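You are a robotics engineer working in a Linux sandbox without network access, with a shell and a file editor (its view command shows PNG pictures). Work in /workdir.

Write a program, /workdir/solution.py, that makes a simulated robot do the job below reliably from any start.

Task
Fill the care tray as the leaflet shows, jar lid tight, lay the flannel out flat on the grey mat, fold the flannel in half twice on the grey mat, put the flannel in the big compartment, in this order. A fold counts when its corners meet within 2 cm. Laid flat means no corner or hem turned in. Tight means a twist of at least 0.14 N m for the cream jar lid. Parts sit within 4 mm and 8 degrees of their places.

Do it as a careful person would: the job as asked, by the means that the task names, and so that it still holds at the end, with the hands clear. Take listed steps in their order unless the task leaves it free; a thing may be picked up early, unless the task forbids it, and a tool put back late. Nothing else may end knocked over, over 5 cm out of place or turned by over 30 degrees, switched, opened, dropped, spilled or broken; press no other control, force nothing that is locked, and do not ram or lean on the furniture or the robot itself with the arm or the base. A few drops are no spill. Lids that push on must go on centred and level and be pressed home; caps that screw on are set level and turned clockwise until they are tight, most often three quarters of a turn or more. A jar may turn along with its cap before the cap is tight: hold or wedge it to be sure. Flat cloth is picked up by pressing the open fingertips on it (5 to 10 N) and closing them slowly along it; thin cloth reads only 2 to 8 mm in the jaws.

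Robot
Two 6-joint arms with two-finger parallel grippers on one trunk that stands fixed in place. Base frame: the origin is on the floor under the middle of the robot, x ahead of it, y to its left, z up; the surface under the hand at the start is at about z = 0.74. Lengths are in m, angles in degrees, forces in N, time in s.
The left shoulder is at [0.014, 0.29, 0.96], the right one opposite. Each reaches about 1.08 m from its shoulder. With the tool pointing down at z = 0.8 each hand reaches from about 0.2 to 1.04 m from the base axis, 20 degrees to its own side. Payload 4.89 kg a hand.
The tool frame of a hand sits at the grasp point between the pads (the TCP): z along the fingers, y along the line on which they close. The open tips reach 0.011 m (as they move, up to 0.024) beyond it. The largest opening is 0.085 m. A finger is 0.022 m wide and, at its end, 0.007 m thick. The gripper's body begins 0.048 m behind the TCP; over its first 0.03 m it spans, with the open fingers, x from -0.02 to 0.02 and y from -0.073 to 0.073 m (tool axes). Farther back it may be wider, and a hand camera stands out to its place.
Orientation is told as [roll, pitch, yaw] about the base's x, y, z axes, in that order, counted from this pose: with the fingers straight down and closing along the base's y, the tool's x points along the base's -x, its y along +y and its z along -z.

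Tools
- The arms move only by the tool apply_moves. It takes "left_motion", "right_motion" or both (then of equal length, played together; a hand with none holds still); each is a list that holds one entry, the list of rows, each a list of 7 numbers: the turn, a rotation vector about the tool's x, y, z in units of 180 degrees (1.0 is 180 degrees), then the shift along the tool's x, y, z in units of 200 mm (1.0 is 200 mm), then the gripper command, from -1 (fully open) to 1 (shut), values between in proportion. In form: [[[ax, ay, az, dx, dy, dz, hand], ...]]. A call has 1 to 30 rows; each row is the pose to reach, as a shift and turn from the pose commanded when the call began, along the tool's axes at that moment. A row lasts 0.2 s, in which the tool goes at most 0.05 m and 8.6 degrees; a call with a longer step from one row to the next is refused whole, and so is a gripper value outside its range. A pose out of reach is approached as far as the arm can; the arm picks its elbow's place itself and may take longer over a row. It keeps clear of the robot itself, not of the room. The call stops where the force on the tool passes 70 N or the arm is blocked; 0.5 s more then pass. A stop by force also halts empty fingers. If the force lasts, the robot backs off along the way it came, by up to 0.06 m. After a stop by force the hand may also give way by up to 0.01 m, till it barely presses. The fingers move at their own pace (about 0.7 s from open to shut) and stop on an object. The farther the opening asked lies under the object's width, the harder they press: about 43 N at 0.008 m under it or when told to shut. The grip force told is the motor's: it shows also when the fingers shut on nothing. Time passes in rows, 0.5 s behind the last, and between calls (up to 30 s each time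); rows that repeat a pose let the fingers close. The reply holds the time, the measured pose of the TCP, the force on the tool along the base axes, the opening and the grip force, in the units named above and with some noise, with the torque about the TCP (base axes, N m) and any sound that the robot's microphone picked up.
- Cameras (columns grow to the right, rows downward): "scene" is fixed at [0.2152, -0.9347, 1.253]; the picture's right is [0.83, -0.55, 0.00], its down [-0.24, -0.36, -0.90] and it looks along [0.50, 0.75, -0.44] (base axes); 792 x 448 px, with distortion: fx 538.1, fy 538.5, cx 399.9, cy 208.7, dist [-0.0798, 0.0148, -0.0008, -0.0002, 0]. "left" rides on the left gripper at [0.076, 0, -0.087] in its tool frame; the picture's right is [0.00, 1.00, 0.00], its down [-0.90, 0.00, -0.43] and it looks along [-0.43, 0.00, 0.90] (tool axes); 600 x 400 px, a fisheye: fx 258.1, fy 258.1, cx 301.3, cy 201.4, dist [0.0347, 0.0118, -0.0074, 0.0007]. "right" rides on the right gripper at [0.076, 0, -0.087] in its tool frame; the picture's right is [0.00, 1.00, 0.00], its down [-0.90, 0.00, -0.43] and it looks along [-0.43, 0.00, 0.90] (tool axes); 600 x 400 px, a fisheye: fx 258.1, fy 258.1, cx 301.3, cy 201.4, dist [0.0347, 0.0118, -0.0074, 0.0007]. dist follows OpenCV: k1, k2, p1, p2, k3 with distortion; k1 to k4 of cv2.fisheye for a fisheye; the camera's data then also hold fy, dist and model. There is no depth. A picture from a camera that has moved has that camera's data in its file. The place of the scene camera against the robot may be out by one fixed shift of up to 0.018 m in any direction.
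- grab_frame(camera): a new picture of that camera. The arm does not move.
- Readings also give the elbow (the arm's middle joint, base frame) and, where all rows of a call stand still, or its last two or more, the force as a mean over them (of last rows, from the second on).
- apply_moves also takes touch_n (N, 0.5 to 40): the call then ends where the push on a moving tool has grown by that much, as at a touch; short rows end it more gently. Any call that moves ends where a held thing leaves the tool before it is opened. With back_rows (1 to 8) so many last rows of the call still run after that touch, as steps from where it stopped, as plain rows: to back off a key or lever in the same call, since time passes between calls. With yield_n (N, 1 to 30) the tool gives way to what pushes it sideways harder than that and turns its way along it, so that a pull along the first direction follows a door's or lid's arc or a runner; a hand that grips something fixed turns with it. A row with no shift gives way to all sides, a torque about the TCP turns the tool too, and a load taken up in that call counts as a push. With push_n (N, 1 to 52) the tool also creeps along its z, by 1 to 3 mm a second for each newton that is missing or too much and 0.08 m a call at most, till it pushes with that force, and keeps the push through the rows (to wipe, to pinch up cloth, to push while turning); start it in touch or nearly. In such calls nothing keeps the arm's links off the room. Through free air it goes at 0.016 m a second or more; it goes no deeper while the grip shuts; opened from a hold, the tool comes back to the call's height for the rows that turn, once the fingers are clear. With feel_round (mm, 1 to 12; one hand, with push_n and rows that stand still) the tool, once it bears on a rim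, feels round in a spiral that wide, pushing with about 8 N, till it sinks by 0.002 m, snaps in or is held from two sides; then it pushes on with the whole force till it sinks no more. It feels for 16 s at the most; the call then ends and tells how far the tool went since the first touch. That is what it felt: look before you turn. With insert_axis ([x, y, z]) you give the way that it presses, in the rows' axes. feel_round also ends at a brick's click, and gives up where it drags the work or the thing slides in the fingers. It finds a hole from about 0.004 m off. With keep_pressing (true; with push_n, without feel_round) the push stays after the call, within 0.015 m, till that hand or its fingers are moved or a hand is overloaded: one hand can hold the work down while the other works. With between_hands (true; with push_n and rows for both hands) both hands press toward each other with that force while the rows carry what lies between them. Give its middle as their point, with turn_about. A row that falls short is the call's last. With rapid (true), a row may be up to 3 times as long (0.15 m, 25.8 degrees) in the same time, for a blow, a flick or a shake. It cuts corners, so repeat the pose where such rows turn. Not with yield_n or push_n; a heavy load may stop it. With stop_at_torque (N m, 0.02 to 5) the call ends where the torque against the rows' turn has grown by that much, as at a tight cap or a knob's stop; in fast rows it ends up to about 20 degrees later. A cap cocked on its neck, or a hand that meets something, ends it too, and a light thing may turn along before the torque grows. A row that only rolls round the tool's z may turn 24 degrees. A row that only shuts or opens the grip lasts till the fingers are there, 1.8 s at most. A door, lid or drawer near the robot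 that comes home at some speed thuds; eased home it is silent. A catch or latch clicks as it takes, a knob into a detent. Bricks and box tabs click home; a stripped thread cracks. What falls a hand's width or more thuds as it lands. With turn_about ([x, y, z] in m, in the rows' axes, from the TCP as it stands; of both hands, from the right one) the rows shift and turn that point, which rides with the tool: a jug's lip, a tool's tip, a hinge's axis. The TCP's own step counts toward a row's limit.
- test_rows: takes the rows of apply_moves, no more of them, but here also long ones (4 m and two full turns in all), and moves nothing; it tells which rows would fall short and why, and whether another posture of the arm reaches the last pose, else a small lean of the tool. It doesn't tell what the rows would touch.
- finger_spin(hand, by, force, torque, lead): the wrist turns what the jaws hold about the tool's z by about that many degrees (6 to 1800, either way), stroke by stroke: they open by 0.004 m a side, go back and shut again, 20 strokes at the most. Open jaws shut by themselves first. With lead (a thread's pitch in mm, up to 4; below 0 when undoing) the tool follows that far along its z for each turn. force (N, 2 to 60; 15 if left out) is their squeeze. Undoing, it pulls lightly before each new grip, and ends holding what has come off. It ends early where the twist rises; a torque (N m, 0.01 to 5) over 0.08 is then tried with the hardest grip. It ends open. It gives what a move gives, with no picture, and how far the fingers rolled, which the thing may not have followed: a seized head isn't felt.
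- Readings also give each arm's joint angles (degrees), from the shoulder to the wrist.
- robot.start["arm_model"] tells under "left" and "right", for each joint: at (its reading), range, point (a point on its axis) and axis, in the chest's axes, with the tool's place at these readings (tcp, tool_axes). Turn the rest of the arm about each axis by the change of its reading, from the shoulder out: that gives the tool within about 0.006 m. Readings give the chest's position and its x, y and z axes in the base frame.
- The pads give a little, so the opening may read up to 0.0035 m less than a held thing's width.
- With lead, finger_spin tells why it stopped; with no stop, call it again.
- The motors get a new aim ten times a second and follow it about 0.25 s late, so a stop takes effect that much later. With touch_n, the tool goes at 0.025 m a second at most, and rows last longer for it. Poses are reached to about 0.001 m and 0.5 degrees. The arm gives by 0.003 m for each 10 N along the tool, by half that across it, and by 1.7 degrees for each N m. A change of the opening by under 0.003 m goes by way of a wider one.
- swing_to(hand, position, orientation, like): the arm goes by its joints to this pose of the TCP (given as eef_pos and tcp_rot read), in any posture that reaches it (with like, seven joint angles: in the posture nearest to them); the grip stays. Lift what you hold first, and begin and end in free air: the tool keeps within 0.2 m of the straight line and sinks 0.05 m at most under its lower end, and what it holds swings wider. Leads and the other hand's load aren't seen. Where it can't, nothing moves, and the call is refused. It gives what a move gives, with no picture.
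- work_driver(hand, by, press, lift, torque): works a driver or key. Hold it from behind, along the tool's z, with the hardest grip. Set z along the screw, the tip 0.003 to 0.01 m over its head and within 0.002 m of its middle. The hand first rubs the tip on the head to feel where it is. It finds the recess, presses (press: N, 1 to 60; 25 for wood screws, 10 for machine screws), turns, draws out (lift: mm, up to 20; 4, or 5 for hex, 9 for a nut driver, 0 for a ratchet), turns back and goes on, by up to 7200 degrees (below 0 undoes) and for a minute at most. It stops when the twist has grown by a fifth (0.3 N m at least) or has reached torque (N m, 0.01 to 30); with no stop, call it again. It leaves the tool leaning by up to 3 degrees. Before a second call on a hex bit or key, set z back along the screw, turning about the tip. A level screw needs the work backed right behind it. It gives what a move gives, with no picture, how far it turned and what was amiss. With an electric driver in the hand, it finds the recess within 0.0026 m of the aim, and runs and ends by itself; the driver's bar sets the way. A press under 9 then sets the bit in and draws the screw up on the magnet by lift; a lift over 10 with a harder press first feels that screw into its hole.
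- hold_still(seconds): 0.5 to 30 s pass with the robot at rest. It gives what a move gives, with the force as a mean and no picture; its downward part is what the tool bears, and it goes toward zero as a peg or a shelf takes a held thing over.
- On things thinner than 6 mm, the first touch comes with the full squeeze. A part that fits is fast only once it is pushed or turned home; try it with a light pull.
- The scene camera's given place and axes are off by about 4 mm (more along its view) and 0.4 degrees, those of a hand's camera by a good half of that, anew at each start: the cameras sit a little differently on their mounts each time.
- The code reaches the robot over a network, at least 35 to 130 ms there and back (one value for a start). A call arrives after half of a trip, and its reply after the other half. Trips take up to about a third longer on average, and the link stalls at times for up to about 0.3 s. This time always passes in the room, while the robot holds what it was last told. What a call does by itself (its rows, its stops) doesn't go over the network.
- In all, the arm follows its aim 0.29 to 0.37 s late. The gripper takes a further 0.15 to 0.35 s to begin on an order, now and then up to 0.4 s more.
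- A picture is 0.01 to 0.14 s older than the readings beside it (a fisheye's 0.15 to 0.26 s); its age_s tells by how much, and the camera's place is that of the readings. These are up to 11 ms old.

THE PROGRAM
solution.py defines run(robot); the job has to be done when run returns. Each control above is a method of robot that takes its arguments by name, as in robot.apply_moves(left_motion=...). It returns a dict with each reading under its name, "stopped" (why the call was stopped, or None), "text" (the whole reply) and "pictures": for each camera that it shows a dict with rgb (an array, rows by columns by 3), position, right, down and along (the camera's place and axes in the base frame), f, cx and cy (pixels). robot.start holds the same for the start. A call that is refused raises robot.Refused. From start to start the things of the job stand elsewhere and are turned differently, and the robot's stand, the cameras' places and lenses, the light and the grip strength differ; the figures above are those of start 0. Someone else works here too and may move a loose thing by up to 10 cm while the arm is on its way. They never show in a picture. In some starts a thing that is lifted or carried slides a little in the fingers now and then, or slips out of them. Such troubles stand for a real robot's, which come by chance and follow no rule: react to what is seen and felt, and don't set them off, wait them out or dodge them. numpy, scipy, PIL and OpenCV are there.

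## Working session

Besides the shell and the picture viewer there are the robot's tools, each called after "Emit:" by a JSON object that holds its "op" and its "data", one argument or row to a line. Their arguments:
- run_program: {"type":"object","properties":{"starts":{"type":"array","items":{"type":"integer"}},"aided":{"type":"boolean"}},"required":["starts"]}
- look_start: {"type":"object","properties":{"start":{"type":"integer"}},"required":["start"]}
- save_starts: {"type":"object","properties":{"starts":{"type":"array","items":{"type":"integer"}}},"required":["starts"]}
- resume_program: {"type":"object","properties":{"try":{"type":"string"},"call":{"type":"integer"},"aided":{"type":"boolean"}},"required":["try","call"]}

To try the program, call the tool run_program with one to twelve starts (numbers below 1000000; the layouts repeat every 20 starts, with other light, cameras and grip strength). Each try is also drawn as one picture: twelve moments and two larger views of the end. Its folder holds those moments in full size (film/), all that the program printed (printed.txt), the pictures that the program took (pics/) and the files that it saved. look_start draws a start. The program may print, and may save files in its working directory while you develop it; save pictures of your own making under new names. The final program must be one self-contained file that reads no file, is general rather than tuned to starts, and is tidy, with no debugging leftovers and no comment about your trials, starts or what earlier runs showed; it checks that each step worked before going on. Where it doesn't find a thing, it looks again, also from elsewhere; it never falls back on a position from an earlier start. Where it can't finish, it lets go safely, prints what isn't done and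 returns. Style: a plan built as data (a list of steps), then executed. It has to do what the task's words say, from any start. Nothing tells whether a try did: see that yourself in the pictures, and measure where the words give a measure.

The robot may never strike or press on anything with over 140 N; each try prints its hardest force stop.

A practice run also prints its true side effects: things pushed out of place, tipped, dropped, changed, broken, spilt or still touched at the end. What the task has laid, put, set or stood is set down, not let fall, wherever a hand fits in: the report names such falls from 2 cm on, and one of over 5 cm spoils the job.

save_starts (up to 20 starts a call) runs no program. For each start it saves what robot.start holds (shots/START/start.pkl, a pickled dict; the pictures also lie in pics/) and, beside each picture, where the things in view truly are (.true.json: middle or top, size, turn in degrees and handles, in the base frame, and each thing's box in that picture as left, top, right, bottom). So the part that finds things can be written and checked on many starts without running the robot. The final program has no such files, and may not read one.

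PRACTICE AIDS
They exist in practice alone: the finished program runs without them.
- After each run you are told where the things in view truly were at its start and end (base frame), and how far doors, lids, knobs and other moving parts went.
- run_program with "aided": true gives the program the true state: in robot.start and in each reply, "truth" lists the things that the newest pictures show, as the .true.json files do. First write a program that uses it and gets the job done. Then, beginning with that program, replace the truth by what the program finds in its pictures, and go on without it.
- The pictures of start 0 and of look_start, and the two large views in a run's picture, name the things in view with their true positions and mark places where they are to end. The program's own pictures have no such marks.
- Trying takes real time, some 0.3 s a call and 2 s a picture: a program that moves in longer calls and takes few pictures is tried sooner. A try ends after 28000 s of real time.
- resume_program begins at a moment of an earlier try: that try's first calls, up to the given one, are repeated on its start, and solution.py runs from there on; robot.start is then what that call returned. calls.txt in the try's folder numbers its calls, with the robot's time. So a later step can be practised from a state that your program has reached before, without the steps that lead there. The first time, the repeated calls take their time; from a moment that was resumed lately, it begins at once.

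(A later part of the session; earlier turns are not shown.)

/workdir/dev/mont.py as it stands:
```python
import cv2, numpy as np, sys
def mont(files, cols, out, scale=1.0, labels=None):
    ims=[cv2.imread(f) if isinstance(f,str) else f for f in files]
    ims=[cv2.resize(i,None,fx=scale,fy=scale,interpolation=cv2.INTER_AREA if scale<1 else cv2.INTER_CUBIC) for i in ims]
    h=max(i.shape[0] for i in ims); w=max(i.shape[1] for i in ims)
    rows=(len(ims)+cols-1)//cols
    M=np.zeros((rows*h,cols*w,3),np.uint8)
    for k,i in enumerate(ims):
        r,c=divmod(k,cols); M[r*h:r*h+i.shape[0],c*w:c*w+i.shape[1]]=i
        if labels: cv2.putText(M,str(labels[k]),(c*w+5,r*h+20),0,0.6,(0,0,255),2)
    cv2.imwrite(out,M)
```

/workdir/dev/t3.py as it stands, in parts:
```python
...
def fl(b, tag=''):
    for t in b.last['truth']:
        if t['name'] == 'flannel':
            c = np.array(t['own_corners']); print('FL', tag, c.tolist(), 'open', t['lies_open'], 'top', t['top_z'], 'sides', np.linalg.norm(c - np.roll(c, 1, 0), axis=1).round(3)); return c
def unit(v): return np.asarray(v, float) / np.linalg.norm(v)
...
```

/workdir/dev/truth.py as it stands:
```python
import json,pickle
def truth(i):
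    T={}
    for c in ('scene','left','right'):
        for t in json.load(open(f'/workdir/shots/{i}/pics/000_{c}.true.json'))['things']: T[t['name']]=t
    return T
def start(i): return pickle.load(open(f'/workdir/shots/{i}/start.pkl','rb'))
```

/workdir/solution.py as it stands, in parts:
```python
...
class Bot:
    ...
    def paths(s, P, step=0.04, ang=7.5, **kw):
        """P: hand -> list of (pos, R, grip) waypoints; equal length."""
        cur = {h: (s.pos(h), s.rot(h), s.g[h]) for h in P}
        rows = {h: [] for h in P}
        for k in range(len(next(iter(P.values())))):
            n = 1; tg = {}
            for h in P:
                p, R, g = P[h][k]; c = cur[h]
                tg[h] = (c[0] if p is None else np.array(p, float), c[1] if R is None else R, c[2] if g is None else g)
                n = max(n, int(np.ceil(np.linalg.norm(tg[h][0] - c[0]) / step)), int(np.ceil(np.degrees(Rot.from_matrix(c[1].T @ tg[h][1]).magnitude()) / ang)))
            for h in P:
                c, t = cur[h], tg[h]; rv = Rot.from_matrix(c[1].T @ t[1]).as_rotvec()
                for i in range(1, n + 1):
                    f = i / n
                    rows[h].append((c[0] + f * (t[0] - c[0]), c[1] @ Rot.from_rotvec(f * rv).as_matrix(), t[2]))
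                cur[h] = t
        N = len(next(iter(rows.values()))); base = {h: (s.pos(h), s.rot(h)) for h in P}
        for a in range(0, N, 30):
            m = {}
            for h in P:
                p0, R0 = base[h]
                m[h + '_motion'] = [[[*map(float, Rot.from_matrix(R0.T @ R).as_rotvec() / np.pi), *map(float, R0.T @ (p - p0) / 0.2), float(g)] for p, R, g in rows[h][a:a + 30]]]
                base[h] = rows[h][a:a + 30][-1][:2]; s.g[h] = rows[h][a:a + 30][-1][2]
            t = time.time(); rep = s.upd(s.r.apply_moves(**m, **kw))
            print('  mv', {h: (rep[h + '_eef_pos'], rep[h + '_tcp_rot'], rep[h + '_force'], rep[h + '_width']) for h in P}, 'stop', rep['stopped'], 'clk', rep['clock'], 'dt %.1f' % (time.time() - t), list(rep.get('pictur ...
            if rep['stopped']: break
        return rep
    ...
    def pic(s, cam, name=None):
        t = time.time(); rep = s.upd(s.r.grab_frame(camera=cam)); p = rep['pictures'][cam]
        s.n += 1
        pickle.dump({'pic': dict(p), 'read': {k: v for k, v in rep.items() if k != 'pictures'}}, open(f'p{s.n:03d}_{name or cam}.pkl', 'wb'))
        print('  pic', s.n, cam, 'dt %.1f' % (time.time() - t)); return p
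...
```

```bash
cd /workdir; python3 - <<'E'
import sys; sys.path.insert(0,'/workdir/dev')
from truth import *; import numpy as np
for h in ('left','right'):
  for i in (0,5,9):
    m=start(i)['arm_model'][h]; P=np.array(m['point']); A=np.array(m['axis']); n=A[1]/np.linalg.norm(A[1])
    fl=lambda v: v-n*(v@n)
    print(h,P[0],'upper',np.linalg.norm(fl(P[3]-P[1])).round(4),'fore',np.linalg.norm(fl(P[4]-P[3])).round(4),'sh',fl(P[1]-P[0]).round(4),'w1->tcp',fl(np.array(m['tcp'])-P[4]).round(4),'off',round((np.array(m['tcp'])-P[0])@n,4))
E
mkdir -p src; cat > src/a_base.py <<'E'
"""Fill the shoe care tray as its leaflet shows, then flatten, fold and stow the flannel."""
from collections import namedtuple
from dataclasses import dataclass, field

import cv2
import numpy as np
from scipy.optimize import least_squares
from scipy.spatial.transform import Rotation

TABLE = 0.74
HANDS = ("left", "right")
SIDE = {"left": 1.0, "right": -1.0}
UP = np.array([0.0, 0.0, 1.0])


class Trouble(Exception):
    """Something did not go as intended."""


class Blocked(Trouble):
    """A hand did not get to where it was sent."""


# ---------------------------------------------------------------- geometry

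def unit(v):
    return np.asarray(v, float) / max(np.linalg.norm(v), 1e-9)


def across(v):
    """The plane vector v, turned left by a right angle."""
    return np.array([-v[1], v[0]])


def heading(degrees):
    return np.array([np.cos(np.radians(degrees)), np.sin(np.radians(degrees))])


def bearing(v):
    return float(np.degrees(np.arctan2(v[1], v[0])))


def wrap(degrees, period=360.0):
    return (degrees + period / 2) % period - period / 2


def at(xy, z):
    return np.array([xy[0], xy[1], z], float)


def turned(rotvec):
    return Rotation.from_rotvec(rotvec).as_matrix()


def yawed(degrees):
    return turned(UP * np.radians(degrees))


def angle_between(a, b):
    return float(np.degrees(Rotation.from_matrix(a.T @ b).magnitude()))


class Pose(namedtuple("Pose", "p R")):
    """A place and three axes."""

    def __matmul__(self, other):
        return Pose(self.p + self.R @ other.p, self.R @ other.R)

    def inverse(self):
        return Pose(-self.R.T @ self.p, self.R.T)

    def carry(self, points):
        return np.asarray(points, float) @ self.R.T + self.p

    def shifted(self, by):
        return Pose(self.p + by, self.R)

    def nudged(self, six):
        """Shifted by six[:3] and turned by six[3:], both in its own axes."""
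        return self @ Pose(np.asarray(six[:3], float), turned(six[3:]))

    def toward(self, other, share):
        turn = Rotation.from_matrix(self.R.T @ other.R).as_rotvec()
        return Pose(self.p + share * (other.p - self.p), self.R @ turned(share * turn))

    @property
    def xy(self):
        return self.p[:2]

    @property
    def yaw(self):
        """The turn about the vertical, read off the y axis so that it also suits a tool."""
        return wrap(bearing(self.R[:2, 1]) - 90)


# ---------------------------------------------------------------- the arms

DOWN = np.diag([-1.0, 1.0, -1.0])
OPEN, SHUT = 0.085, 0.0
TIP = 0.023                 # from the grasp point to the tips of nearly shut fingers
ARM_LENGTH, WRIST_LINK, WRIST_OFFSET, WRIST_HEIGHT = 0.808, 0.1, 0.127, 0.242


def upright(xy, z, yaw=0.0):
    """The tool pose with the fingers straight down."""
    return Pose(at(xy, z), yawed(yaw) @ DOWN)


class Arms:
    """Moves the hands through poses given in the base frame and keeps the newest readings."""

    def __init__(self, robot):
        self.robot = robot
        self.readings = dict(robot.start)
        self.opening = {hand: OPEN for hand in HANDS}
        chest = np.array(robot.start["chest position"])
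        self.shoulder = {hand: chest + robot.start["arm_model"][hand]["point"][0] for hand in HANDS}

    def call(self, control, **arguments):
        try:
            reply = getattr(self.robot, control)(**arguments)
        except self.robot.Refused as refusal:
            raise Blocked(f"{control} was refused: {refusal}") from refusal
        self.readings.update(reply)
        return reply

    def pose(self, hand):
        turn = Rotation.from_euler("xyz", self.readings[hand + "_tcp_rot"], degrees=True)
        return Pose(np.array(self.readings[hand + "_eef_pos"], float), turn.as_matrix() @ DOWN)

    def width(self, hand):
        return self.readings[hand + "_width"]

    def force(self, hand):
        return np.array(self.readings[hand + "_force"], float)

    def reaches(self, hand, pose):
        """Whether the arm is long enough for a pose with the fingers more or less down."""
        wrist = pose.p - WRIST_HEIGHT * pose.R[:, 2] - self.shoulder[hand]
        out = np.sqrt(max(wrist[:2] @ wrist[:2] - WRIST_OFFSET ** 2, 0.0))
        lean = pose.R[:2, 2] @ unit(wrist[:2])
        return np.hypot(out - WRIST_LINK * np.sqrt(1 - lean ** 2), wrist[2] - WRIST_LINK * lean) <= ARM_LENGTH

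    def leaning(self, hand, pose):
        """The pose, with the fingers leant outward as far as it takes to reach it."""
        axis = at(-across(unit(pose.xy - self.shoulder[hand][:2])), 0)
        for degrees in range(0, 46):
            leant = Pose(pose.p, turned(axis * np.radians(degrees)) @ pose.R)
            if self.reaches(hand, leant):
                break
        return leant

    def rows(self, hand, origin, poses):
        """(pose, opening) pairs as the rows of a call that begins at origin."""
        rows = []
        for pose, opening in poses:
            step = origin.inverse() @ pose
            turn = Rotation.from_matrix(step.R).as_rotvec() / np.pi
            rows.append([*map(float, turn), *map(float, step.p / 0.2), float(1 - 2 * opening / OPEN)])
        return {hand + "_motion": [rows]}

    def track(self, paths, step):
        """Paths of equal length, cut into rows. An entry is a pose or a new opening."""
        now = {hand: (self.pose(hand), self.opening[hand]) for hand in paths}
        track = {hand: [] for hand in paths}
        for entries in zip(*paths.values()):
            goal = {hand: (entry, now[hand][1]) if isinstance(entry, Pose) else (now[hand][0], entry)
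                    for hand, entry in zip(paths, entries)}
            count = 1 + int(max(max(np.linalg.norm(goal[hand][0].p - now[hand][0].p) / step,
                                    angle_between(goal[hand][0].R, now[hand][0].R) / 8.0) for hand in paths))
            for hand in paths:
                track[hand] += [(now[hand][0].toward(goal[hand][0], (k + 1) / count), goal[hand][1])
                                for k in range(count)]
            now = goal
        return track

    def move(self, step=0.045, **paths):
        """Free motion of one hand or both; raises Blocked unless they arrive."""
        track = self.track(paths, step)
        for first in range(0, len(next(iter(track.values()))), 30):
            part = {hand: poses[first:first + 30] for hand, poses in track.items()}
            reply = self.play(part)
            for hand, poses in part.items():
                now, goal = self.pose(hand), poses[-1][0]
                if reply["stopped"] or np.linalg.norm(now.p - goal.p) > 0.012 or angle_between(now.R, goal.R) > 4:
                    raise Blocked(reply["stopped"] or f"the {hand} hand fell short")

    def play(self, track, **options):
        for hand, poses in track.items():
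            options.update(self.rows(hand, self.pose(hand), poses))
            self.opening[hand] = poses[-1][1]
        return self.call("apply_moves", **options)

    def go(self, hand, *path, step=0.045):
        self.move(step, **{hand: path})

    def settle(self, hand, pose):
        """Goes to a pose and takes out what error is left."""
        for _ in range(3):
            self.go(hand, pose)
            now = self.pose(hand)
            if np.linalg.norm(now.p - pose.p) < 0.0005 and angle_between(now.R, pose.R) < 0.4:
                break

    def feel(self, hand, *path, step=0.004, **options):
        """One call that may end at a touch; tells why it stopped, if it did."""
        track = self.track({hand: path}, step)
        return self.play({hand: track[hand][:30]}, **options)["stopped"]

    def passable(self, hand, *path):
        """Whether the arm can follow the path without meeting a limit or the robot itself."""
        poses = self.track({hand: path}, 0.15)[hand]
        poses = poses[::-1][::1 + len(poses) // 30][::-1]
        return "short" not in self.call("test_rows", **self.rows(hand, self.pose(hand), poses))["text"]


E
cat > src/b_view.py <<'E'
# ---------------------------------------------------------------- pictures

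class View:
    """A picture of a hand's fisheye camera, with the place from which it was taken."""

    def __init__(self, picture, tool, opening, mount_error=np.zeros(6)):
        self.rgb = picture["rgb"].astype(np.float32)
        self.lens = picture["f"], picture["fy"], picture["cx"], picture["cy"], np.array(picture["dist"])
        axes = Rotation.from_matrix(np.column_stack([picture[k] for k in ("right", "down", "along")]))
        self.told = Pose(np.array(picture["position"], float), axes.as_matrix())
        self.camera = self.told.nudged(mount_error)
        self.tool, self.opening = tool, opening

    def project(self, points, camera=None):
        fx, fy, cx, cy, k = self.lens
        x, y, z = np.moveaxis((camera or self.camera).inverse().carry(points), -1, 0)
        radius = np.hypot(x, y) + 1e-12
        angle = np.arctan2(radius, z)
        scale = angle * np.polyval([*k[::-1], 1.0], angle ** 2) / radius
        return np.stack([cx + fx * x * scale, cy + fy * y * scale], -1)

    def shows(self, points):
        """Which points lie inside the picture and are not hidden by the gripper."""
        u, v = np.moveaxis(self.project(points), -1, 0)
        height, width = self.rgb.shape[:2]
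        seen = (u > 2) & (u < width - 3) & (v > 2) & (v < height - 3)
        seen &= np.hypot(u - width / 2, v - height / 2) < 0.49 * width
        eye = self.tool.inverse().carry(self.camera.p)
        ray = self.tool.inverse().carry(points) - eye
        for x in (0.014, 0.007, 0.0, -0.007, -0.014):
            share = (x - eye[0]) / np.minimum(ray[..., 0], -1e-6)
            y, z = np.abs(eye[1] + share * ray[..., 1]), eye[2] + share * ray[..., 2]
            tips = 0.028 - 0.012 * (self.opening / OPEN) ** 2
            finger = (y > self.opening / 2 - 0.003) & (y < self.opening / 2 + 0.014 + 1.2 * (tips - z)) & (z < tips)
            seen &= ~((share < 1) & (finger | (z < -0.028)))
        return seen

    def sample(self, pixels):
        pixels = pixels.astype(np.float32)
        return cv2.remap(self.rgb, pixels[..., 0], pixels[..., 1], cv2.INTER_LINEAR, borderMode=cv2.BORDER_REPLICATE)


class Chart:
    """A level plane as one or more views show it; rows run along x and columns along y."""

    def __init__(self, views, low, high, z, cell):
        self.low, self.cell = np.array(low, float), cell
        x, y = (np.arange(a, b, cell) for a, b in zip(low, high))
        points = np.stack(np.broadcast_arrays(x[:, None], y[None, :], z), -1)
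        self.xy = points[..., :2]
        self.rgb = np.zeros(points.shape, np.float32)
        nearest = np.full(points.shape[:2], np.inf)
        for view in views:
            distance = np.where(view.shows(points), np.linalg.norm(self.xy - view.camera.xy, axis=-1), np.inf)
            better = distance < nearest
            self.rgb[better] = view.sample(view.project(points))[better]
            nearest = np.minimum(nearest, distance)
        self.seen = np.isfinite(nearest)

    def place(self, contour):
        """OpenCV's (column, row) points as (x, y)."""
        return self.low + np.asarray(contour, float).reshape(-1, 2)[:, ::-1] * self.cell


E
cat > dev/devlib.py <<'E'

# ---- development only
import pickle, time, os, sys
class Spy:
    """Logs every call into log.txt and keeps the pictures."""
    def __init__(s, robot):
        s.r = robot; s.start = robot.start; s.Refused = robot.Refused; s.n = 0; s.truth = {t['name']: t for t in robot.start.get('truth') or []}
    def __getattr__(s, name):
        def f(**kw):
            t = time.time(); rep = getattr(s.r, name)(**kw)
            if name != 'test_rows': s.n += 1
            for th in rep.get('truth') or []: s.truth[th['name']] = th
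            if name == 'grab_frame':
                pickle.dump({'pic': dict(rep['pictures'][kw['camera']]), 'cam': kw['camera'], 'read': {k: v for k, v in rep.items() if k != 'pictures'}}, open('p%03d.pkl' % s.n, 'wb'))
                log('#%d pic %s' % (s.n, kw['camera']), fltxt(rep))
            elif name == 'test_rows': log('   test', rep['text'][:150])
            else:
                hs = [h for h in HANDS if h + '_motion' in kw or kw.get('hand') == h]
                extra = [l for l in rep['text'].split('\n') if not l.startswith(('clock', 'left_', 'right_', 'chest', 'left joints', 'right joints'))]
                log('#%d %s t=%.0f' % (s.n, name[:5], rep['clock']), {k: v for k, v in kw.items() if 'motion' not in k} or '', *['%s %s %s F%s w%.4f' % (h[0], rep[h + '_eef_pos'], rep[h + '_tcp_rot'], rep[h + '_force'], rep[h + '_width']) for h in hs], *extra, rep['stopped'] or '')
            return rep
        return f
def fltxt(rep):
    for t in rep.get('truth') or []:
        if t['name'] == 'flannel': return 'FL %s open %s top %s' % (t['own_corners'], t['lies_open'], t['top_z'])
    return ''
def log(*a):
    with open('log.txt', 'a') as f: print(*[np.round(x, 4).tolist() if isinstance(x, (np.ndarray, float)) else x for x in a], file=f)
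def variant():
    import fcntl
    with open('/workdir/dev/queue', 'r+') as f:
        fcntl.flock(f, fcntl.LOCK_EX); L = f.read().strip().split('\n'); f.seek(0); f.truncate(); f.write('\n'.join(L[1:]) + '\n')
    log('VARIANT', L[0]); return eval(L[0])
def load_view(f, mount=np.zeros(6)):
    d = pickle.load(open(f, 'rb')); r = d['read']; h = d['cam']
    tool = Pose(np.array(r[h + '_eef_pos']), Rotation.from_euler('xyz', r[h + '_tcp_rot'], degrees=True).as_matrix() @ DOWN)
    v = View(d['pic'], tool, r[h + '_width'], mount); v.truth = {t['name']: t for t in r.get('truth') or []}; v.hand = h; return v
def chart_image(ch): return np.ascontiguousarray(np.clip(ch.rgb * (0.35 + 0.65 * ch.seen[..., None]), 0, 255).astype(np.uint8)[::-1, ::-1, ::-1])
def chart_px(ch, p): return (int(round(ch.rgb.shape[1] - 1 - (p[1] - ch.low[1]) / ch.cell)), int(round(ch.rgb.shape[0] - 1 - (p[0] - ch.low[0]) / ch.cell)))
E
cat > dev/t5.py <<'E'
L = 0.26
def run(robot):
    robot = Spy(robot); V = variant(); A = Arms(robot)
    mat = np.array([0.728, 0.145]); k = [0]
    def see(tag):
        A.move(left=[upright(mat + [0.01, 0], 1.0), OPEN], right=[upright([0.55, mat[1] - 0.45], 1.0), OPEN])
        rep = A.call('grab_frame', camera='left'); t = robot.truth['flannel']
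        ch = Chart([View(rep['pictures']['left'], A.pose('left'), OPEN)], mat - 0.19, mat + 0.19, 0.745, 0.0008); im = chart_image(ch)
        for c in t['own_corners']: cv2.circle(im, chart_px(ch, c), 3, (0, 0, 255), -1)
        cv2.putText(im, '%s %s open %.2f top %.3f' % (V['name'], tag, t['lies_open'], t['top_z']), (5, 20), 0, 0.6, (255, 255, 255), 2)
        cv2.imwrite('c%d.png' % k[0], im); k[0] += 1
        return np.array(t['own_corners'])[:, :2]
    def pinch(G, w, push=7):
        A.move(**{h: [upright(p, 0.84, yaw), w, upright(p, 0.778, yaw)] for h, (p, yaw) in G.items()})
        for h, (p, yaw) in G.items():
            A.feel(h, upright(p, 0.755, yaw), touch_n=4)
            A.feel(h, w * 0.66, w * 0.33, SHUT, push_n=push)
    def pair(c, sx):
        c = c[np.argsort(sx * c[:, 0])[2:]]; c = c[np.argsort(-c[:, 1])]; return dict(zip(HANDS, c))
    w = V['w']; ex, ey = V['inset']
    yaw = {h: -SIDE[h] * V['yaw'] for h in HANDS}
    c = pair(see('start'), -1)
    G = {h: (c[h] + [ex, -SIDE[h] * ey], yaw[h]) for h in HANDS}
    pinch(G, w); d = np.linalg.norm(G['left'][0] - G['right'][0])
    yaw2 = {h: -SIDE[h] * V.get('yaw2', V['yaw']) for h in HANDS}
    def both(x, z, d): return {h: upright([x, mat[1] + SIDE[h] * d / 2], z, yaw2[h]) for h in HANDS}
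    def seq(*ps): return {h: [p[h] if isinstance(p, dict) else p for p in ps] for h in HANDS}
    x0 = mat[0] - 0.2
    A.move(**seq(both(x0, 1.06, d - 0.01)))
    for i in range(8):
        b = both(x0, 1.06, d - 0.004 + 0.005 * i); A.move(**seq(b, b, b))
        if (A.force('right')[1] - A.force('left')[1]) / 2 > 1.2: break
    d += 0.005 * i - 0.008
    zr = 0.765 + V['zr']
    A.move(0.03, **seq(both(x0, 1.02, d), both(mat[0] + 0.01, 0.81, d), both(mat[0] + 0.09, zr, d)))
    A.move(**seq(0.04, both(mat[0] + 0.09, 0.86, d)))
    cs = see('laid'); c = pair(cs, -1); far = pair(cs, 1)
    yaw = {h: -SIDE[h] * V['fyaw'] for h in HANDS}
    G = {h: (c[h] + [ex, -SIDE[h] * ey], yaw[h]) for h in HANDS}
    pinch(G, w)
    tilt = V['tilt']
    path = {h: [] for h in HANDS}
    for a in np.linspace(0, np.pi, 13)[1:]:
        for h in HANDS:
            s, e = G[h][0], far[h] + [-ex, -SIDE[h] * ey]; f = (1 - np.cos(a)) / 2 * 0.6 + 0.4 * a / np.pi
            p = upright(s + f * (e - s), 0.767 + V['zr'] * f + 0.095 * np.sin(a), yaw[h])
            R = turned([0, np.radians(tilt) * f, 0]) @ p.R
            path[h].append(Pose(p.p - TIP * UP - TIP * R[:, 2], R))
    A.move(0.03, **path)
    A.move(**{h: [0.04, A.pose(h).shifted([0.01, 0, 0.09])] for h in HANDS})
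    cs = see('fold1')
E
cat src/a_base.py src/b_view.py dev/devlib.py dev/t5.py > solution.py
cat > dev/queue <<'E'
dict(name='A',w=0.034,inset=(0.011,0.013),yaw=0,fyaw=0,zr=0.012,tilt=0)
dict(name='B',w=0.024,inset=(0.009,0.010),yaw=0,fyaw=0,zr=0.012,tilt=35)
dict(name='C',w=0.030,inset=(0.012,0.012),yaw=45,fyaw=45,zr=0.015,tilt=0)
dict(name='D',w=0.024,inset=(0.009,0.011),yaw=90,fyaw=90,zr=0.025,tilt=35)
E
```

```text
left [0.06 0.42 0.  ] upper 0.425 fore 0.392 sh [-0.  0.  0.] w1->tcp [ 0.0944 -0.0335 -0.242 ] off -0.1341
left [0.06 0.42 0.  ] upper 0.425 fore 0.392 sh [ 0. -0.  0.] w1->tcp [ 0.0981 -0.0191 -0.2421] off -0.134
left [0.06 0.42 0.  ] upper 0.425 fore 0.392 sh [ 0. -0.  0.] w1->tcp [ 0.1    -0.0019 -0.242 ] off -0.134
right [ 0.06 -0.42  0.  ] upper 0.425 fore 0.3921 sh [ 0. -0.  0.] w1->tcp [ 0.0949 -0.0321 -0.242 ] off 0.1341
right [ 0.06 -0.42  0.  ] upper 0.425 fore 0.392 sh [ 0. -0.  0.] w1->tcp [ 0.0498 -0.0867 -0.2421] off 0.134
right [ 0.06 -0.42  0.  ] upper 0.425 fore 0.392 sh [0. 0. 0.] w1->tcp [ 0.0987  0.016  -0.2421] off 0.134
```

Emit:
{"op": "resume_program", "data": {
  "try": "005_start4",
  "call": 40,
  "aided": true
}}

```text
start 4: the program crashed; ended at 165 s after 22 calls; force stops 0; side effects: ct cloth is still touched; picture: runs/007_start4/film.png
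truly, at the start (base frame, m): care tray middle [0.743, -0.176, 0.756], turned -90.0 degrees; black polish tin middle [0.415, -0.23, 0.751], turned -91.0 degrees; brown polish tin middle [0.913, -0.408, 0.751], turned -96.0 degrees; suede block middle [0.819, -0.429, 0.753], turned -97.0 degrees; horsehair brush middle [0.484, -0.439, 0.756], turned -147.0 degrees; shoe cream jar middle [0.661, -0.383, 0.762], turned 11.0 degrees; cream jar lid middle [0.861, -0.339, 0.747], turned -174.0 degrees; flannel middle [0.73, 0.397, 0.753], its own corners [[0.619, 0.367, 0.747], [0.734, 0.355, 0.741], [0.838, 0.38, 0.741], [0.737, 0.518, 0.741]], 30% lying open; grey mat top [0.728, 0.145, 0.742], turned -90.0 degrees; big compartment top [0.671, -0.177, 0.746], turned -90.0 degrees; heel block middle [0.617, -0.553, 0.754], turned -90.0 degrees; heel trim middle [0.701, -0.553, 0.756], turned -90.0 degrees; leaflet middle [0.99, 0.155, 0.873], turned -89.0 degrees; drying sachet middle [0.856, 0.575, 0.748], turned -90.0 degrees; heel lift middle [0.785, -0.553, 0.752], turned -90.0 degrees
truly, at the end (base frame, m): care tray middle [0.743, -0.176, 0.756], turned -90.0 degrees; black polish tin middle [0.415, -0.23, 0.751], turned -91.0 degrees; brown polish tin middle [0.913, -0.408, 0.751], turned -96.0 degrees; suede block middle [0.819, -0.429, 0.753], turned -97.0 degrees; horsehair brush middle [0.484, -0.439, 0.756], turned -147.0 degrees; shoe cream jar middle [0.661, -0.383, 0.762], turned 11.0 degrees; cream jar lid middle [0.861, -0.339, 0.747], turned -174.0 degrees; flannel middle [0.74, 0.15, 0.746], its own corners [[0.806, 0.275, 0.747], [0.792, 0.026, 0.757], [0.612, 0.021, 0.747], [0.624, 0.262, 0.768]], 79% lying open; grey mat top [0.728, 0.145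, 0.742], turned -90.0 degrees; big compartment top [0.671, -0.177, 0.746], turned -90.0 degrees; leaflet middle [0.99, 0.155, 0.873], turned -89.0 degrees; drying sachet middle [0.856, 0.575, 0.748], turned -90.0 degrees
Traceback (most recent call last):
  File "solution.py", line 368, in run
    A.move(0.03, **path)
    ~~~~~~^^^^^^^^^^^^^^
  File "solution.py", line 186, in move
    raise Blocked(reply["stopped"] or f"the {hand} hand fell short")
<run_path>.Blocked: stopped in row 3 (right hand): the held thing left the tool; the commanded pose is now the measured one
```

Emit:
{"op": "resume_program", "data": {
  "try": "005_start4",
  "call": 40,
  "aided": true
}}

```text
start 4: the program crashed; ended at 145 s after 20 calls; force stops 0; side effects: ct cloth is still touched; picture: runs/008_start4/film.png
truly, at the start (base frame, m): care tray middle [0.743, -0.176, 0.756], turned -90.0 degrees; black polish tin middle [0.415, -0.23, 0.751], turned -91.0 degrees; brown polish tin middle [0.913, -0.408, 0.751], turned -96.0 degrees; suede block middle [0.819, -0.429, 0.753], turned -97.0 degrees; horsehair brush middle [0.484, -0.439, 0.756], turned -147.0 degrees; shoe cream jar middle [0.661, -0.383, 0.762], turned 11.0 degrees; cream jar lid middle [0.861, -0.339, 0.747], turned -174.0 degrees; flannel middle [0.73, 0.397, 0.753], its own corners [[0.619, 0.367, 0.747], [0.734, 0.355, 0.741], [0.838, 0.38, 0.741], [0.737, 0.518, 0.741]], 30% lying open; grey mat top [0.728, 0.145, 0.742], turned -90.0 degrees; big compartment top [0.671, -0.177, 0.746], turned -90.0 degrees; heel block middle [0.617, -0.553, 0.754], turned -90.0 degrees; heel trim middle [0.701, -0.553, 0.756], turned -90.0 degrees; leaflet middle [0.99, 0.155, 0.873], turned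 -89.0 degrees; drying sachet middle [0.856, 0.575, 0.748], turned -90.0 degrees; heel lift middle [0.785, -0.553, 0.752], turned -90.0 degrees
truly, at the end (base frame, m): care tray middle [0.743, -0.176, 0.756], turned -90.0 degrees; black polish tin middle [0.415, -0.23, 0.751], turned -91.0 degrees; brown polish tin middle [0.913, -0.408, 0.751], turned -96.0 degrees; suede block middle [0.819, -0.429, 0.753], turned -97.0 degrees; horsehair brush middle [0.484, -0.439, 0.756], turned -147.0 degrees; shoe cream jar middle [0.661, -0.383, 0.762], turned 11.0 degrees; cream jar lid middle [0.861, -0.339, 0.747], turned -174.0 degrees; flannel middle [0.774, 0.149, 0.766], its own corners [[0.808, 0.277, 0.749], [0.802, 0.021, 0.756], [0.736, 0.03, 0.844], [0.751, 0.271, 0.836]], 41% lying open; grey mat top [0.728, 0.145, 0.742], turned -90.0 degrees; big compartment top [0.671, -0.177, 0.746], turned -90.0 degrees; leaflet middle [0.99, 0.155, 0.873], turned -89.0 degrees; drying sachet middle [0.856, 0.575, 0.748], turned -90.0 degrees; pulp toe form middle [0.856, 0.666, 0.755], turned -180.0 degrees; shoe stick middle [0.923, 0.665, 0.759], turned -180.0 degrees; stick rest middle [0.943, 0.665, 0.75], turned -90.0 degrees
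Traceback (most recent call last):
  File "solution.py", line 368, in run
    A.move(0.03, **path)
    ~~~~~~^^^^^^^^^^^^^^
  File "solution.py", line 186, in move
    raise Blocked(reply["stopped"] or f"the {hand} hand fell short")
<run_path>.Blocked: the left hand fell short
```

```bash
cd /workdir; cat dev/queue; for r in 007 008; do echo == $r; cut -c1-330 runs/${r}_start4/log.txt | sed -e 's/the force on the tool changed.*got//' | grep -v "^#.*apply.*1\.06\|1\.059"; done; python3 -c "
import sys,glob; sys.path.insert(0,'dev')
from mont import *
mont(sorted(glob.glob('runs/00[78]_start4/c*.png')),4,'view/b.png',1)
"
```

```text
dict(name='C',w=0.030,inset=(0.012,0.012),yaw=45,fyaw=45,zr=0.015,tilt=0)
dict(name='D',w=0.024,inset=(0.009,0.011),yaw=90,fyaw=90,zr=0.025,tilt=35)
== 007
VARIANT dict(name='A',w=0.034,inset=(0.011,0.013),yaw=0,fyaw=0,zr=0.012,tilt=0)
#1 apply t=100  l [0.7367, 0.1464, 0.9994] [-0.3, 0.0, 0.1] F[-1.5, -0.6, -0.3] w0.0854 r [0.5508, -0.3051, 1.0] [-0.1, 0.1, 0.2] F[0.7, 0.0, 1.0] w0.0846 
#2 pic left FL [[0.575, 0.295, 0.745], [0.577, 0.036, 0.749], [0.82, 0.025, 0.748], [0.826, 0.29, 0.753]] open 0.94 top 0.763
#3 apply t=104  l [0.5874, 0.2818, 0.7785] [-0.1, 0.0, -0.1] F[0.3, 0.0, 0.2] w0.0345 r [0.5878, 0.0497, 0.7796] [-0.1, 0.1, 0.2] F[0.7, 0.8, -0.1] w0.0342 
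#4 apply t=106 {'touch_n': 4} l [0.587, 0.2826, 0.7667] [-0.2, 0.0, -0.1] F[0.2, 0.5, 1.8] w0.0345 stopped in row 5 (left hand):  stopped in row 5 (left hand): the force on the tool changed by as much
#5 apply t=114 {'push_n': 7} l [0.588, 0.2828, 0.7674] [0.3, 0.0, -0.2] F[0.4, 1.9, 5.1] w0.0025 
#6 apply t=116 {'touch_n': 4} r [0.5878, 0.05, 0.7668] [0.0, 0.0, 0.3] F[0.5, -1.5, 1.0] w0.0338 stopped in row 6 (right hand):  stopped in row 6 (right hand): the force on the tool changed by as much
#7 apply t=127 {'push_n': 7} r [0.5884, 0.0503, 0.7677] [0.2, 0.2, 0.3] F[-0.1, 1.5, 6.6] w0.0028 
#8 apply t=129  l [0.5268, 0.2561, 1.0587] [0.2, -0.1, -0.2] F[0.0, 0.8, -0.7] w0.0022 r [0.5251, 0.0346, 1.0551] [-0.1, -0.3, -0.3] F[-0.4, 0.2, -0.1] w0.0018 
#13 apply t=139  l [0.8186, 0.2667, 0.7777] [-0.2, 0.1, 0.2] F[-0.1, -7.8, -0.1] w0.0027 r [0.8167, 0.0237, 0.7759] [0.4, 0.2, -0.3] F[-0.4, 8.1, -0.5] w0.0018 
#14 apply t=142  l [0.8175, 0.2658, 0.8593] [0.5, -0.3, 0.1] F[-0.2, -1.0, -0.4] w0.0407 r [0.8196, 0.0237, 0.8581] [-0.7, -0.1, 0.2] F[0.1, 0.6, 0.6] w0.0398 
#15 apply t=146  l [0.7382, 0.1466, 1.0017] [-0.2, 0.0, 0.2] F[-0.1, 0.7, -0.3] w0.0853 r [0.5491, -0.3044, 1.0014] [0.2, -0.1, -0.1] F[0.5, -0.1, 0.6] w0.0854 
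#16 pic left FL [[0.806, 0.275, 0.748], [0.8, 0.024, 0.756], [0.621, 0.008, 0.749], [0.618, 0.275, 0.743]] open 0.81 top 0.758
#17 apply t=150  l [0.6298, 0.2625, 0.7773] [0.2, 0.1, -0.2] F[0.1, 0.1, -0.4] w0.0346 r [0.6308, 0.0205, 0.7768] [-0.2, 0.3, -0.2] F[-0.3, 0.2, 0.4] w0.0341 
#18 apply t=152 {'touch_n': 4} l [0.6298, 0.2621, 0.7666] [0.1, 0.1, -0.2] F[-0.3, 1.4, 0.7] w0.0346 stopped in row 5 (left hand):  stopped in row 5 (left hand): the force on the tool changed by as mu
#19 apply t=160 {'push_n': 7} l [0.6295, 0.2617, 0.7674] [-0.4, 0.0, -0.3] F[-2.1, -2.5, 6.2] w0.0026 
#20 apply t=161 {'touch_n': 4} r [0.6313, 0.0215, 0.7668] [-0.1, 0.3, -0.2] F[-0.1, 0.6, 0.2] w0.0341 stopped in row 5 (right hand):  stopped in row 5 (right hand): the force on the tool changed by as
#21 apply t=164 {'push_n': 7} r [0.6311, 0.0217, 0.7673] [-0.3, 0.0, -0.1] F[-1.3, -0.4, 7.1] w0.0002 
#22 apply t=165  l [0.636, 0.2623, 0.7889] [-0.4, -0.1, -0.2] F[-0.4, 0.2, -0.2] w0.0026 r [0.6392, 0.0207, 0.7849] [0.2, 0.1, -0.1] F[0.7, -0.6, -1.4] w0.0002 stopped in row 3 (right hand): the held thing left the tool; the commanded pose is now the measured one stopped in row 3 (right hand): the held thing left the tool; the c
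== 008
VARIANT dict(name='B',w=0.024,inset=(0.009,0.010),yaw=0,fyaw=0,zr=0.012,tilt=35)
#1 apply t=100  l [0.7367, 0.1456, 0.9997] [-0.3, 0.0, 0.1] F[0.3, 0.6, -0.4] w0.0854 r [0.5507, -0.3052, 0.9999] [-0.1, 0.1, 0.2] F[0.0, 0.7, 0.1] w0.0851 
#2 pic left FL [[0.575, 0.295, 0.745], [0.577, 0.036, 0.749], [0.82, 0.025, 0.748], [0.826, 0.29, 0.753]] open 0.94 top 0.763
#3 apply t=105  l [0.5847, 0.2857, 0.7778] [0.0, 0.1, -0.2] F[0.5, -0.9, 0.0] w0.0241 r [0.5854, 0.0467, 0.7791] [0.0, 0.0, 0.2] F[-0.6, -0.5, 0.2] w0.0242 
#4 apply t=106 {'touch_n': 4} l [0.5852, 0.2855, 0.7675] [0.0, 0.0, -0.2] F[-0.5, 0.6, 1.2] w0.0241 stopped in row 5 (left hand):  stopped in row 5 (left hand): the force on the tool changed by as muc
#5 apply t=110 {'push_n': 7} l [0.5854, 0.2851, 0.7678] [-0.4, -0.1, -0.3] F[-1.3, -3.8, 4.1] w0.0021 
#6 apply t=112 {'touch_n': 4} r [0.5854, 0.0464, 0.7676] [0.1, 0.0, 0.2] F[-0.1, 0.0, 1.6] w0.0242 stopped in row 6 (right hand):  stopped in row 6 (right hand): the force on the tool changed by as mu
#7 apply t=114 {'push_n': 7} r [0.587, 0.0474, 0.7702] [0.4, -0.5, 0.2] F[1.8, 1.3, 10.1] w0.0019 
#11 apply t=123  l [0.8179, 0.261, 0.7774] [0.2, -0.1, -0.2] F[-0.8, -0.6, 1.0] w0.0021 r [0.8188, 0.0253, 0.778] [0.0, 0.0, -0.1] F[0.2, -0.3, 0.6] w0.0016 
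#12 apply t=125  l [0.8182, 0.2648, 0.8591] [-0.3, 0.2, -0.2] F[-0.4, -0.4, -0.8] w0.0399 r [0.8173, 0.0277, 0.8586] [0.0, 0.1, -0.1] F[0.2, 0.1, -0.6] w0.0397 
#13 apply t=129  l [0.7376, 0.1437, 0.9997] [0.1, -0.2, 0.3] F[0.7, 0.2, 0.3] w0.0852 r [0.5505, -0.3055, 1.0014] [0.2, -0.2, -0.1] F[0.0, -0.1, 0.5] w0.0854 
#14 pic left FL [[0.811, 0.277, 0.748], [0.805, 0.021, 0.756], [0.605, 0.022, 0.748], [0.625, 0.289, 0.743]] open 0.83 top 0.756
#15 apply t=133  l [0.6351, 0.2793, 0.7803] [0.1, 0.2, -0.1] F[0.6, -0.6, 0.1] w0.0238 r [0.614, 0.0318, 0.7767] [-0.1, 0.0, -0.1] F[-0.1, -0.5, -0.4] w0.0234 
#16 apply t=135 {'touch_n': 4} l [0.6345, 0.2795, 0.7675] [0.0, 0.2, -0.1] F[0.4, 0.4, 1.0] w0.0238 stopped in row 6 (left hand):  stopped in row 6 (left hand): the force on the tool changed by as muc
#17 apply t=138 {'push_n': 7} l [0.6346, 0.2789, 0.7677] [-0.3, -0.2, 0.0] F[-1.0, -1.4, 7.8] w0.0011 
#18 apply t=140 {'touch_n': 4} r [0.6139, 0.0323, 0.7676] [-0.1, 0.0, -0.1] F[-0.2, -0.2, 1.3] w0.0234 stopped in row 5 (right hand):  stopped in row 5 (right hand): the force on the tool changed by a
#19 apply t=142 {'push_n': 7} r [0.6144, 0.0331, 0.7674] [0.2, 0.0, 0.0] F[-0.3, 1.8, 6.3] w0.0012 
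#20 apply t=145  l [0.7646, 0.2712, 0.8555] [0.0, 24.9, 0.0] F[0.0, 0.1, -1.7] w0.0011 r [0.7461, 0.0299, 0.8557] [-0.1, 23.7, -0.2] F[0.7, -0.7, 0.0] w0.0012 right hand out of reach, approached as far as the arm can: row 8 (row 8: joint 3 at its end (1 is at the shoulder); short by 0.008 m and 1.0 degrees) 
```

View /workdir/view/b.png

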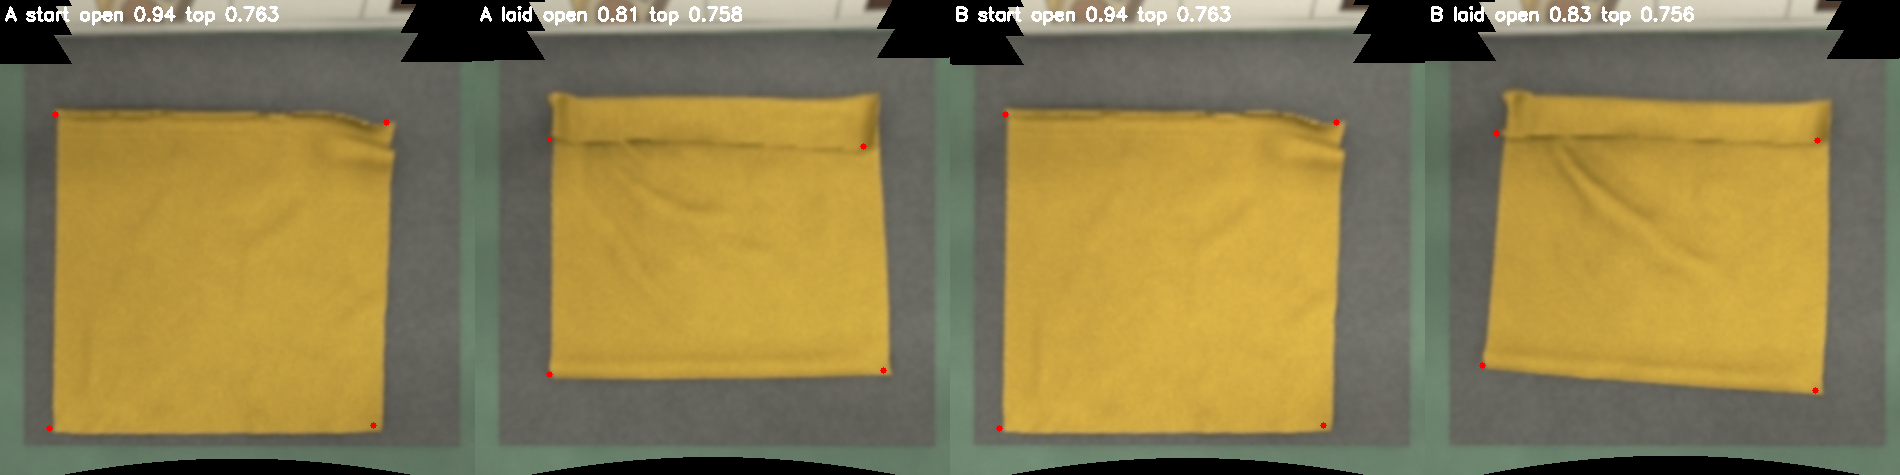

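```bash
cd /workdir; sed -i 's/ARM_LENGTH, WRIST_LINK, WRIST_OFFSET, WRIST_HEIGHT = 0.808, 0.1, 0.127, 0.242/ARM_LENGTH, WRIST_LINK, WRIST_OFFSET, WRIST_HEIGHT = 0.810, 0.1, 0.134, 0.242/' src/a_base.py
cat >> src/b_view.py <<'E'
TABLE_COLOUR = np.array([112.0, 146.0, 120.0], np.float32)


def balanced(chart):
    """The chart's colours as they would be in plain light, judged by the green table top."""
    r, g, b = np.moveaxis(chart.rgb, -1, 0)
    green = chart.seen & (g > 1.1 * r) & (g > 1.02 * b) & (g > 50)
    if green.sum() < 50:
        return chart.rgb
    return chart.rgb * (TABLE_COLOUR / np.median(chart.rgb[green], axis=0))


def shades(rgb):
    """Brightness against the table's, and the logarithms of red and of blue against green."""
    r, g, b = np.moveaxis(rgb + 6.0, -1, 0)
    return (r + g + b) / (TABLE_COLOUR.sum() + 18), np.log(r / g), np.log(b / g)


def is_table(rgb):
    light, red, blue = shades(rgb)
    return (red < -0.13) & (blue < -0.07) & (light > 0.4)


def stencil(boxes, yaw, cell):
    """A turned correlation kernel; a box is (x, y, half x, half y, weight), and later ones cover earlier ones."""
    radius = int(max(np.hypot(abs(x) + a, abs(y) + b) for x, y, a, b, _ in boxes) / cell) + 1
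    grid = np.moveaxis(np.mgrid[-radius:radius + 1, -radius:radius + 1], 0, -1) * cell @ yawed(yaw)[:2, :2]
    kernel = np.zeros(grid.shape[:2], np.float32)
    for x, y, a, b, weight in boxes:
        kernel[(np.abs(grid - (x, y)) <= (a, b)).all(-1)] = weight
    return kernel / kernel.clip(0).sum()


def best_match(chart, layers, yaws):
    """Where and how turned the (mask, boxes) layers fit best: score, place, yaw."""
    best = (-np.inf, None, None)
    for yaw in yaws:
        score = sum(cv2.filter2D((mask * chart.seen).astype(np.float32), -1, stencil(boxes, yaw, chart.cell),
                                 borderType=cv2.BORDER_CONSTANT) for mask, boxes in layers)
        peak = np.unravel_index(score.argmax(), score.shape)
        if score[peak] > best[0]:
            best = (float(score[peak]), chart.xy[peak], yaw)
    return best


# ---------------------------------------------------------------- fitting outlines to edges

Outline = namedtuple("Outline", "points normals")


def circle(centre, radius, z, count=40):
    normals = np.array([at(heading(360 * k / count), 0) for k in range(count)])
    return Outline(at(centre, z) + radius * normals, normals)


def rectangle(centre, size, z, spacing=0.004, corner=0.003):
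    points, normals = [], []
    for normal in np.array([[1.0, 0], [0, 1], [-1, 0], [0, -1]]):
        depth, half = np.abs(normal) @ size / 2, np.abs(across(normal)) @ size / 2 - corner
        for along in np.linspace(-half, half, int(2 * half / spacing) + 2):
            points.append(at(centre + depth * normal + along * across(normal), z))
            normals.append(at(normal, 0))
    return Outline(np.array(points), np.array(normals))


def joined(*outlines):
    return Outline(*(np.concatenate(arrays) for arrays in zip(*outlines)))


def find_edges(view, pose, outline, span, contrast):
    """Searches across each point of the outline: which points have an edge, its pixel and its direction."""
    points, normals = pose.carry(outline.points), outline.normals @ pose.R.T
    middle = view.project(points)
    outward = (view.project(points + 0.001 * normals) - middle) / 0.001
    along = view.project(points + 0.001 * np.cross(pose.R[:, 2], normals)) - middle
    direction = along[:, ::-1] * (1, -1) / np.linalg.norm(along, axis=1, keepdims=True)
    scale = (outward * direction).sum(1, keepdims=True)
    direction, scale = direction * np.sign(scale), np.abs(scale)
    reach = max(span * np.median(scale), 2.0)
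    steps = np.arange(-reach - 2, reach + 2.01, 0.5)
    profile = view.sample(middle[:, None] + steps[None, :, None] * direction[:, None])
    profile = cv2.GaussianBlur(profile, (5, 1), 1.2)
    strength = contrast(profile[:, 4:], profile[:, :-4])
    peak = (strength * (1 - 0.3 * (steps[2:-2] / reach) ** 2))[:, 1:-1].argmax(1) + 1
    a, b, c = (strength[np.arange(len(peak)), peak + k] for k in (-1, 0, 1))
    offset = steps[2:-2][peak] + 0.25 * np.clip((a - c) / np.minimum(a - 2 * b + c, -1e-6), -2, 2)
    shown = view.shows(points + span * normals) & view.shows(points - span * normals)
    found = shown & (b > 4) & (b >= a) & (b >= c)
    return shown, found, middle + offset[:, None] * direction, direction


def any_change(outside, inside):
    return np.linalg.norm(outside - inside, axis=-1)


def brighter_outside(outside, inside):
    return (outside - inside).mean(-1)


def greener_outside(outside, inside):
    return (outside - inside) @ np.array([-1.0, 1.5, -0.5], np.float32)


Fit = namedtuple("Fit", "pose support mount_error")


def fit_outline(views, pose, outline, contrast, slack, spans, calibrate=False):
    """Moves the outline onto the edges in the views.

    slack holds how far each of the six shifts and turns is expected to go, 0 for not at all. With
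    calibrate, the camera's error on its mount is solved for as well. support is the share of the
    outline's visible points that end on an edge.
    """
    slack = np.concatenate([slack, np.repeat([0.004, 0.008], 3) * calibrate])
    free = slack > 0
    state = np.zeros(12)

    def misfit(values, edges):
        state[free] = values * slack[free]
        points = pose.nudged(state[:6]).carry(outline.points)
        gaps = [((view.project(points[found], view.told.nudged(state[6:]) if calibrate else None)
                  - pixels[found]) * directions[found]).sum(1)
                for view, (_, found, pixels, directions) in zip(views, edges)]
        return np.concatenate([*gaps, 0.3 * values])

    values = np.zeros(free.sum())
    for span in spans:
        edges = [find_edges(view, pose.nudged(state[:6]), outline, span, contrast) for view in views]
        values = least_squares(misfit, values, args=(edges,), loss="cauchy", f_scale=max(0.5, 200 * span)).x
        gaps = misfit(values, edges)[:-len(values)]
        if calibrate:
            for view in views:
                view.camera = view.told.nudged(state[6:])
    shown = sum(edge[0].sum() for edge in edges)
    return Fit(pose.nudged(state[:6]), (np.abs(gaps) < 1.2).sum() / max(shown, 20), state[6:])


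E
cat > dev/m1.py <<'E'
import sys; sys.path.insert(0,'/workdir/dev')
exec(open('/workdir/src/a_base.py').read()+open('/workdir/src/b_view.py').read()+open('/workdir/dev/devlib.py').read())
from truth import *; from mont import *
def sview(i,h):
    d=start(i); tool=Pose(np.array(d[h+'_eef_pos']),Rotation.from_euler('xyz',d[h+'_tcp_rot'],degrees=True).as_matrix()@DOWN)
    return View(d['pictures'][h],tool,OPEN)
E
python3 - <<'E'
exec(open('/workdir/dev/m1.py').read())
vs=[load_view(f'/workdir/runs/003_start1/p00{k}_right.pkl') if 0 else None for k in (3,4,5)]
vs=[]
for k in (3,4,5):
    d=pickle.load(open(f'/workdir/runs/003_start1/p00{k}_right.pkl','rb')); r=d['read']
    vs.append(View(d['pic'],Pose(np.array(r['right_eef_pos']),Rotation.from_euler('xyz',r['right_tcp_rot'],degrees=True).as_matrix()@DOWN),OPEN))
pose=Pose(np.array([0.606,-0.196,0.77]),yawed(-88))
G={'black':([-0.057,0.0605],0.029),'brown':([0.057,0.0605],0.029),'suede':([0,0.0605],[0.025,0.054]),'brush':([-0.030,0.130],[0.104,0.038]),'jar':([0.060,0.130],[0.048,0.048])}
def mk(c,s): return circle(np.array(c),s,0) if np.isscalar(s) else rectangle(np.array(c),np.array(s),0)
for it in range(3):
    O=joined(*[mk(*g) for g in G.values()])
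    f=fit_outline(vs,pose,O,brighter_outside,[.01,.01,.01,.02,.02,.05],[.007,.004,.002,.0015],True); pose=f.pose
    print(f.support,pose.p,pose.yaw,pose.R[:,2],f.mount_error.round(4))
    for n,(c,s) in G.items():
        o=mk(c,s); A=[];B=[]
        for v in vs:
            sh,fo,px,di=find_edges(v,pose,o,0.002,brighter_outside); P=pose.carry(o.points)
            sc=((v.project(P+0.001*o.normals@pose.R.T)-v.project(P))*di).sum(1)/0.001
            off=((px-v.project(P))*di).sum(1)/sc; nn=o.normals[fo,:2]
            A.append(np.c_[nn,nn**2]); B.append(off[fo])
        x=least_squares(lambda x:np.concatenate(A)@x-np.concatenate(B),np.zeros(4),loss='cauchy',f_scale=0.0003,x_scale=0.001).x
        G[n]=((np.array(c)+x[:2]), s+x[2:].mean() if np.isscalar(s) else np.array(s)+2*x[2:])
print({n:(np.round(c,4).tolist(),np.round(s,4).tolist()) for n,(c,s) in G.items()})
f=fit_outline(vs,pose,rectangle(np.array([0,0.093]),np.array([0.18,0.138]),0),lambda a,b:-brighter_outside(a,b),[.01,.01,.01,0,0,0],[.004,.002]); print('insert',(pose.inverse()@f.pose).p,f.support)
# colours
import collections; S=collections.defaultdict(list)
for i in range(20):
    T=truth(i)
    for h in HANDS:
        v=sview(i,h); m=np.array(T['grey mat']['top'][:2]); ch=Chart([v],m-[.35,.65],m+[.3,.38],0.76,0.004); r,g,b=np.moveaxis(ch.rgb,-1,0)
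        green=ch.seen&(g>1.1*r)&(g>1.02*b)&(g>50); tc=np.median(ch.rgb[green],0); gain=TABLE_COLOUR/tc; S['tableraw'].append(tc)
        tr=Pose(np.array(T['care tray']['centre']),yawed(T['care tray']['yaw']))
        pts={n:at(T[n]['centre'],T[n]['foot_top_z'][1]) for n in ['black polish tin','brown polish tin','suede block','horsehair brush','shoe cream jar','cream jar lid']}
        pts.update(mat=at(m+[-.1,.13],.742),cloth=at(T['flannel']['centre'],.77),insert=tr.carry([0,.1,.014]),wood=tr.carry([0,-.07,-.01]))
        for n,p in pts.items():
            q=p+np.array([[a,b,0] for a in(-.005,0,.005) for b in (-.005,0,.005)])
            if v.shows(q).all(): S[n].append(np.median(v.sample(v.project(q)[None])[0],0)*gain)
for n,a in S.items():
    s=np.array(shades(np.array(a))); print('%-17s'%n,len(a),*['%s'%np.percentile(x,[0,10,50,90,100]).round(2) for x in s])
E
```

```text
Traceback (most recent call last):
  File "<stdin>", line 6, in <module>
KeyError: 'right_eef_pos'
```

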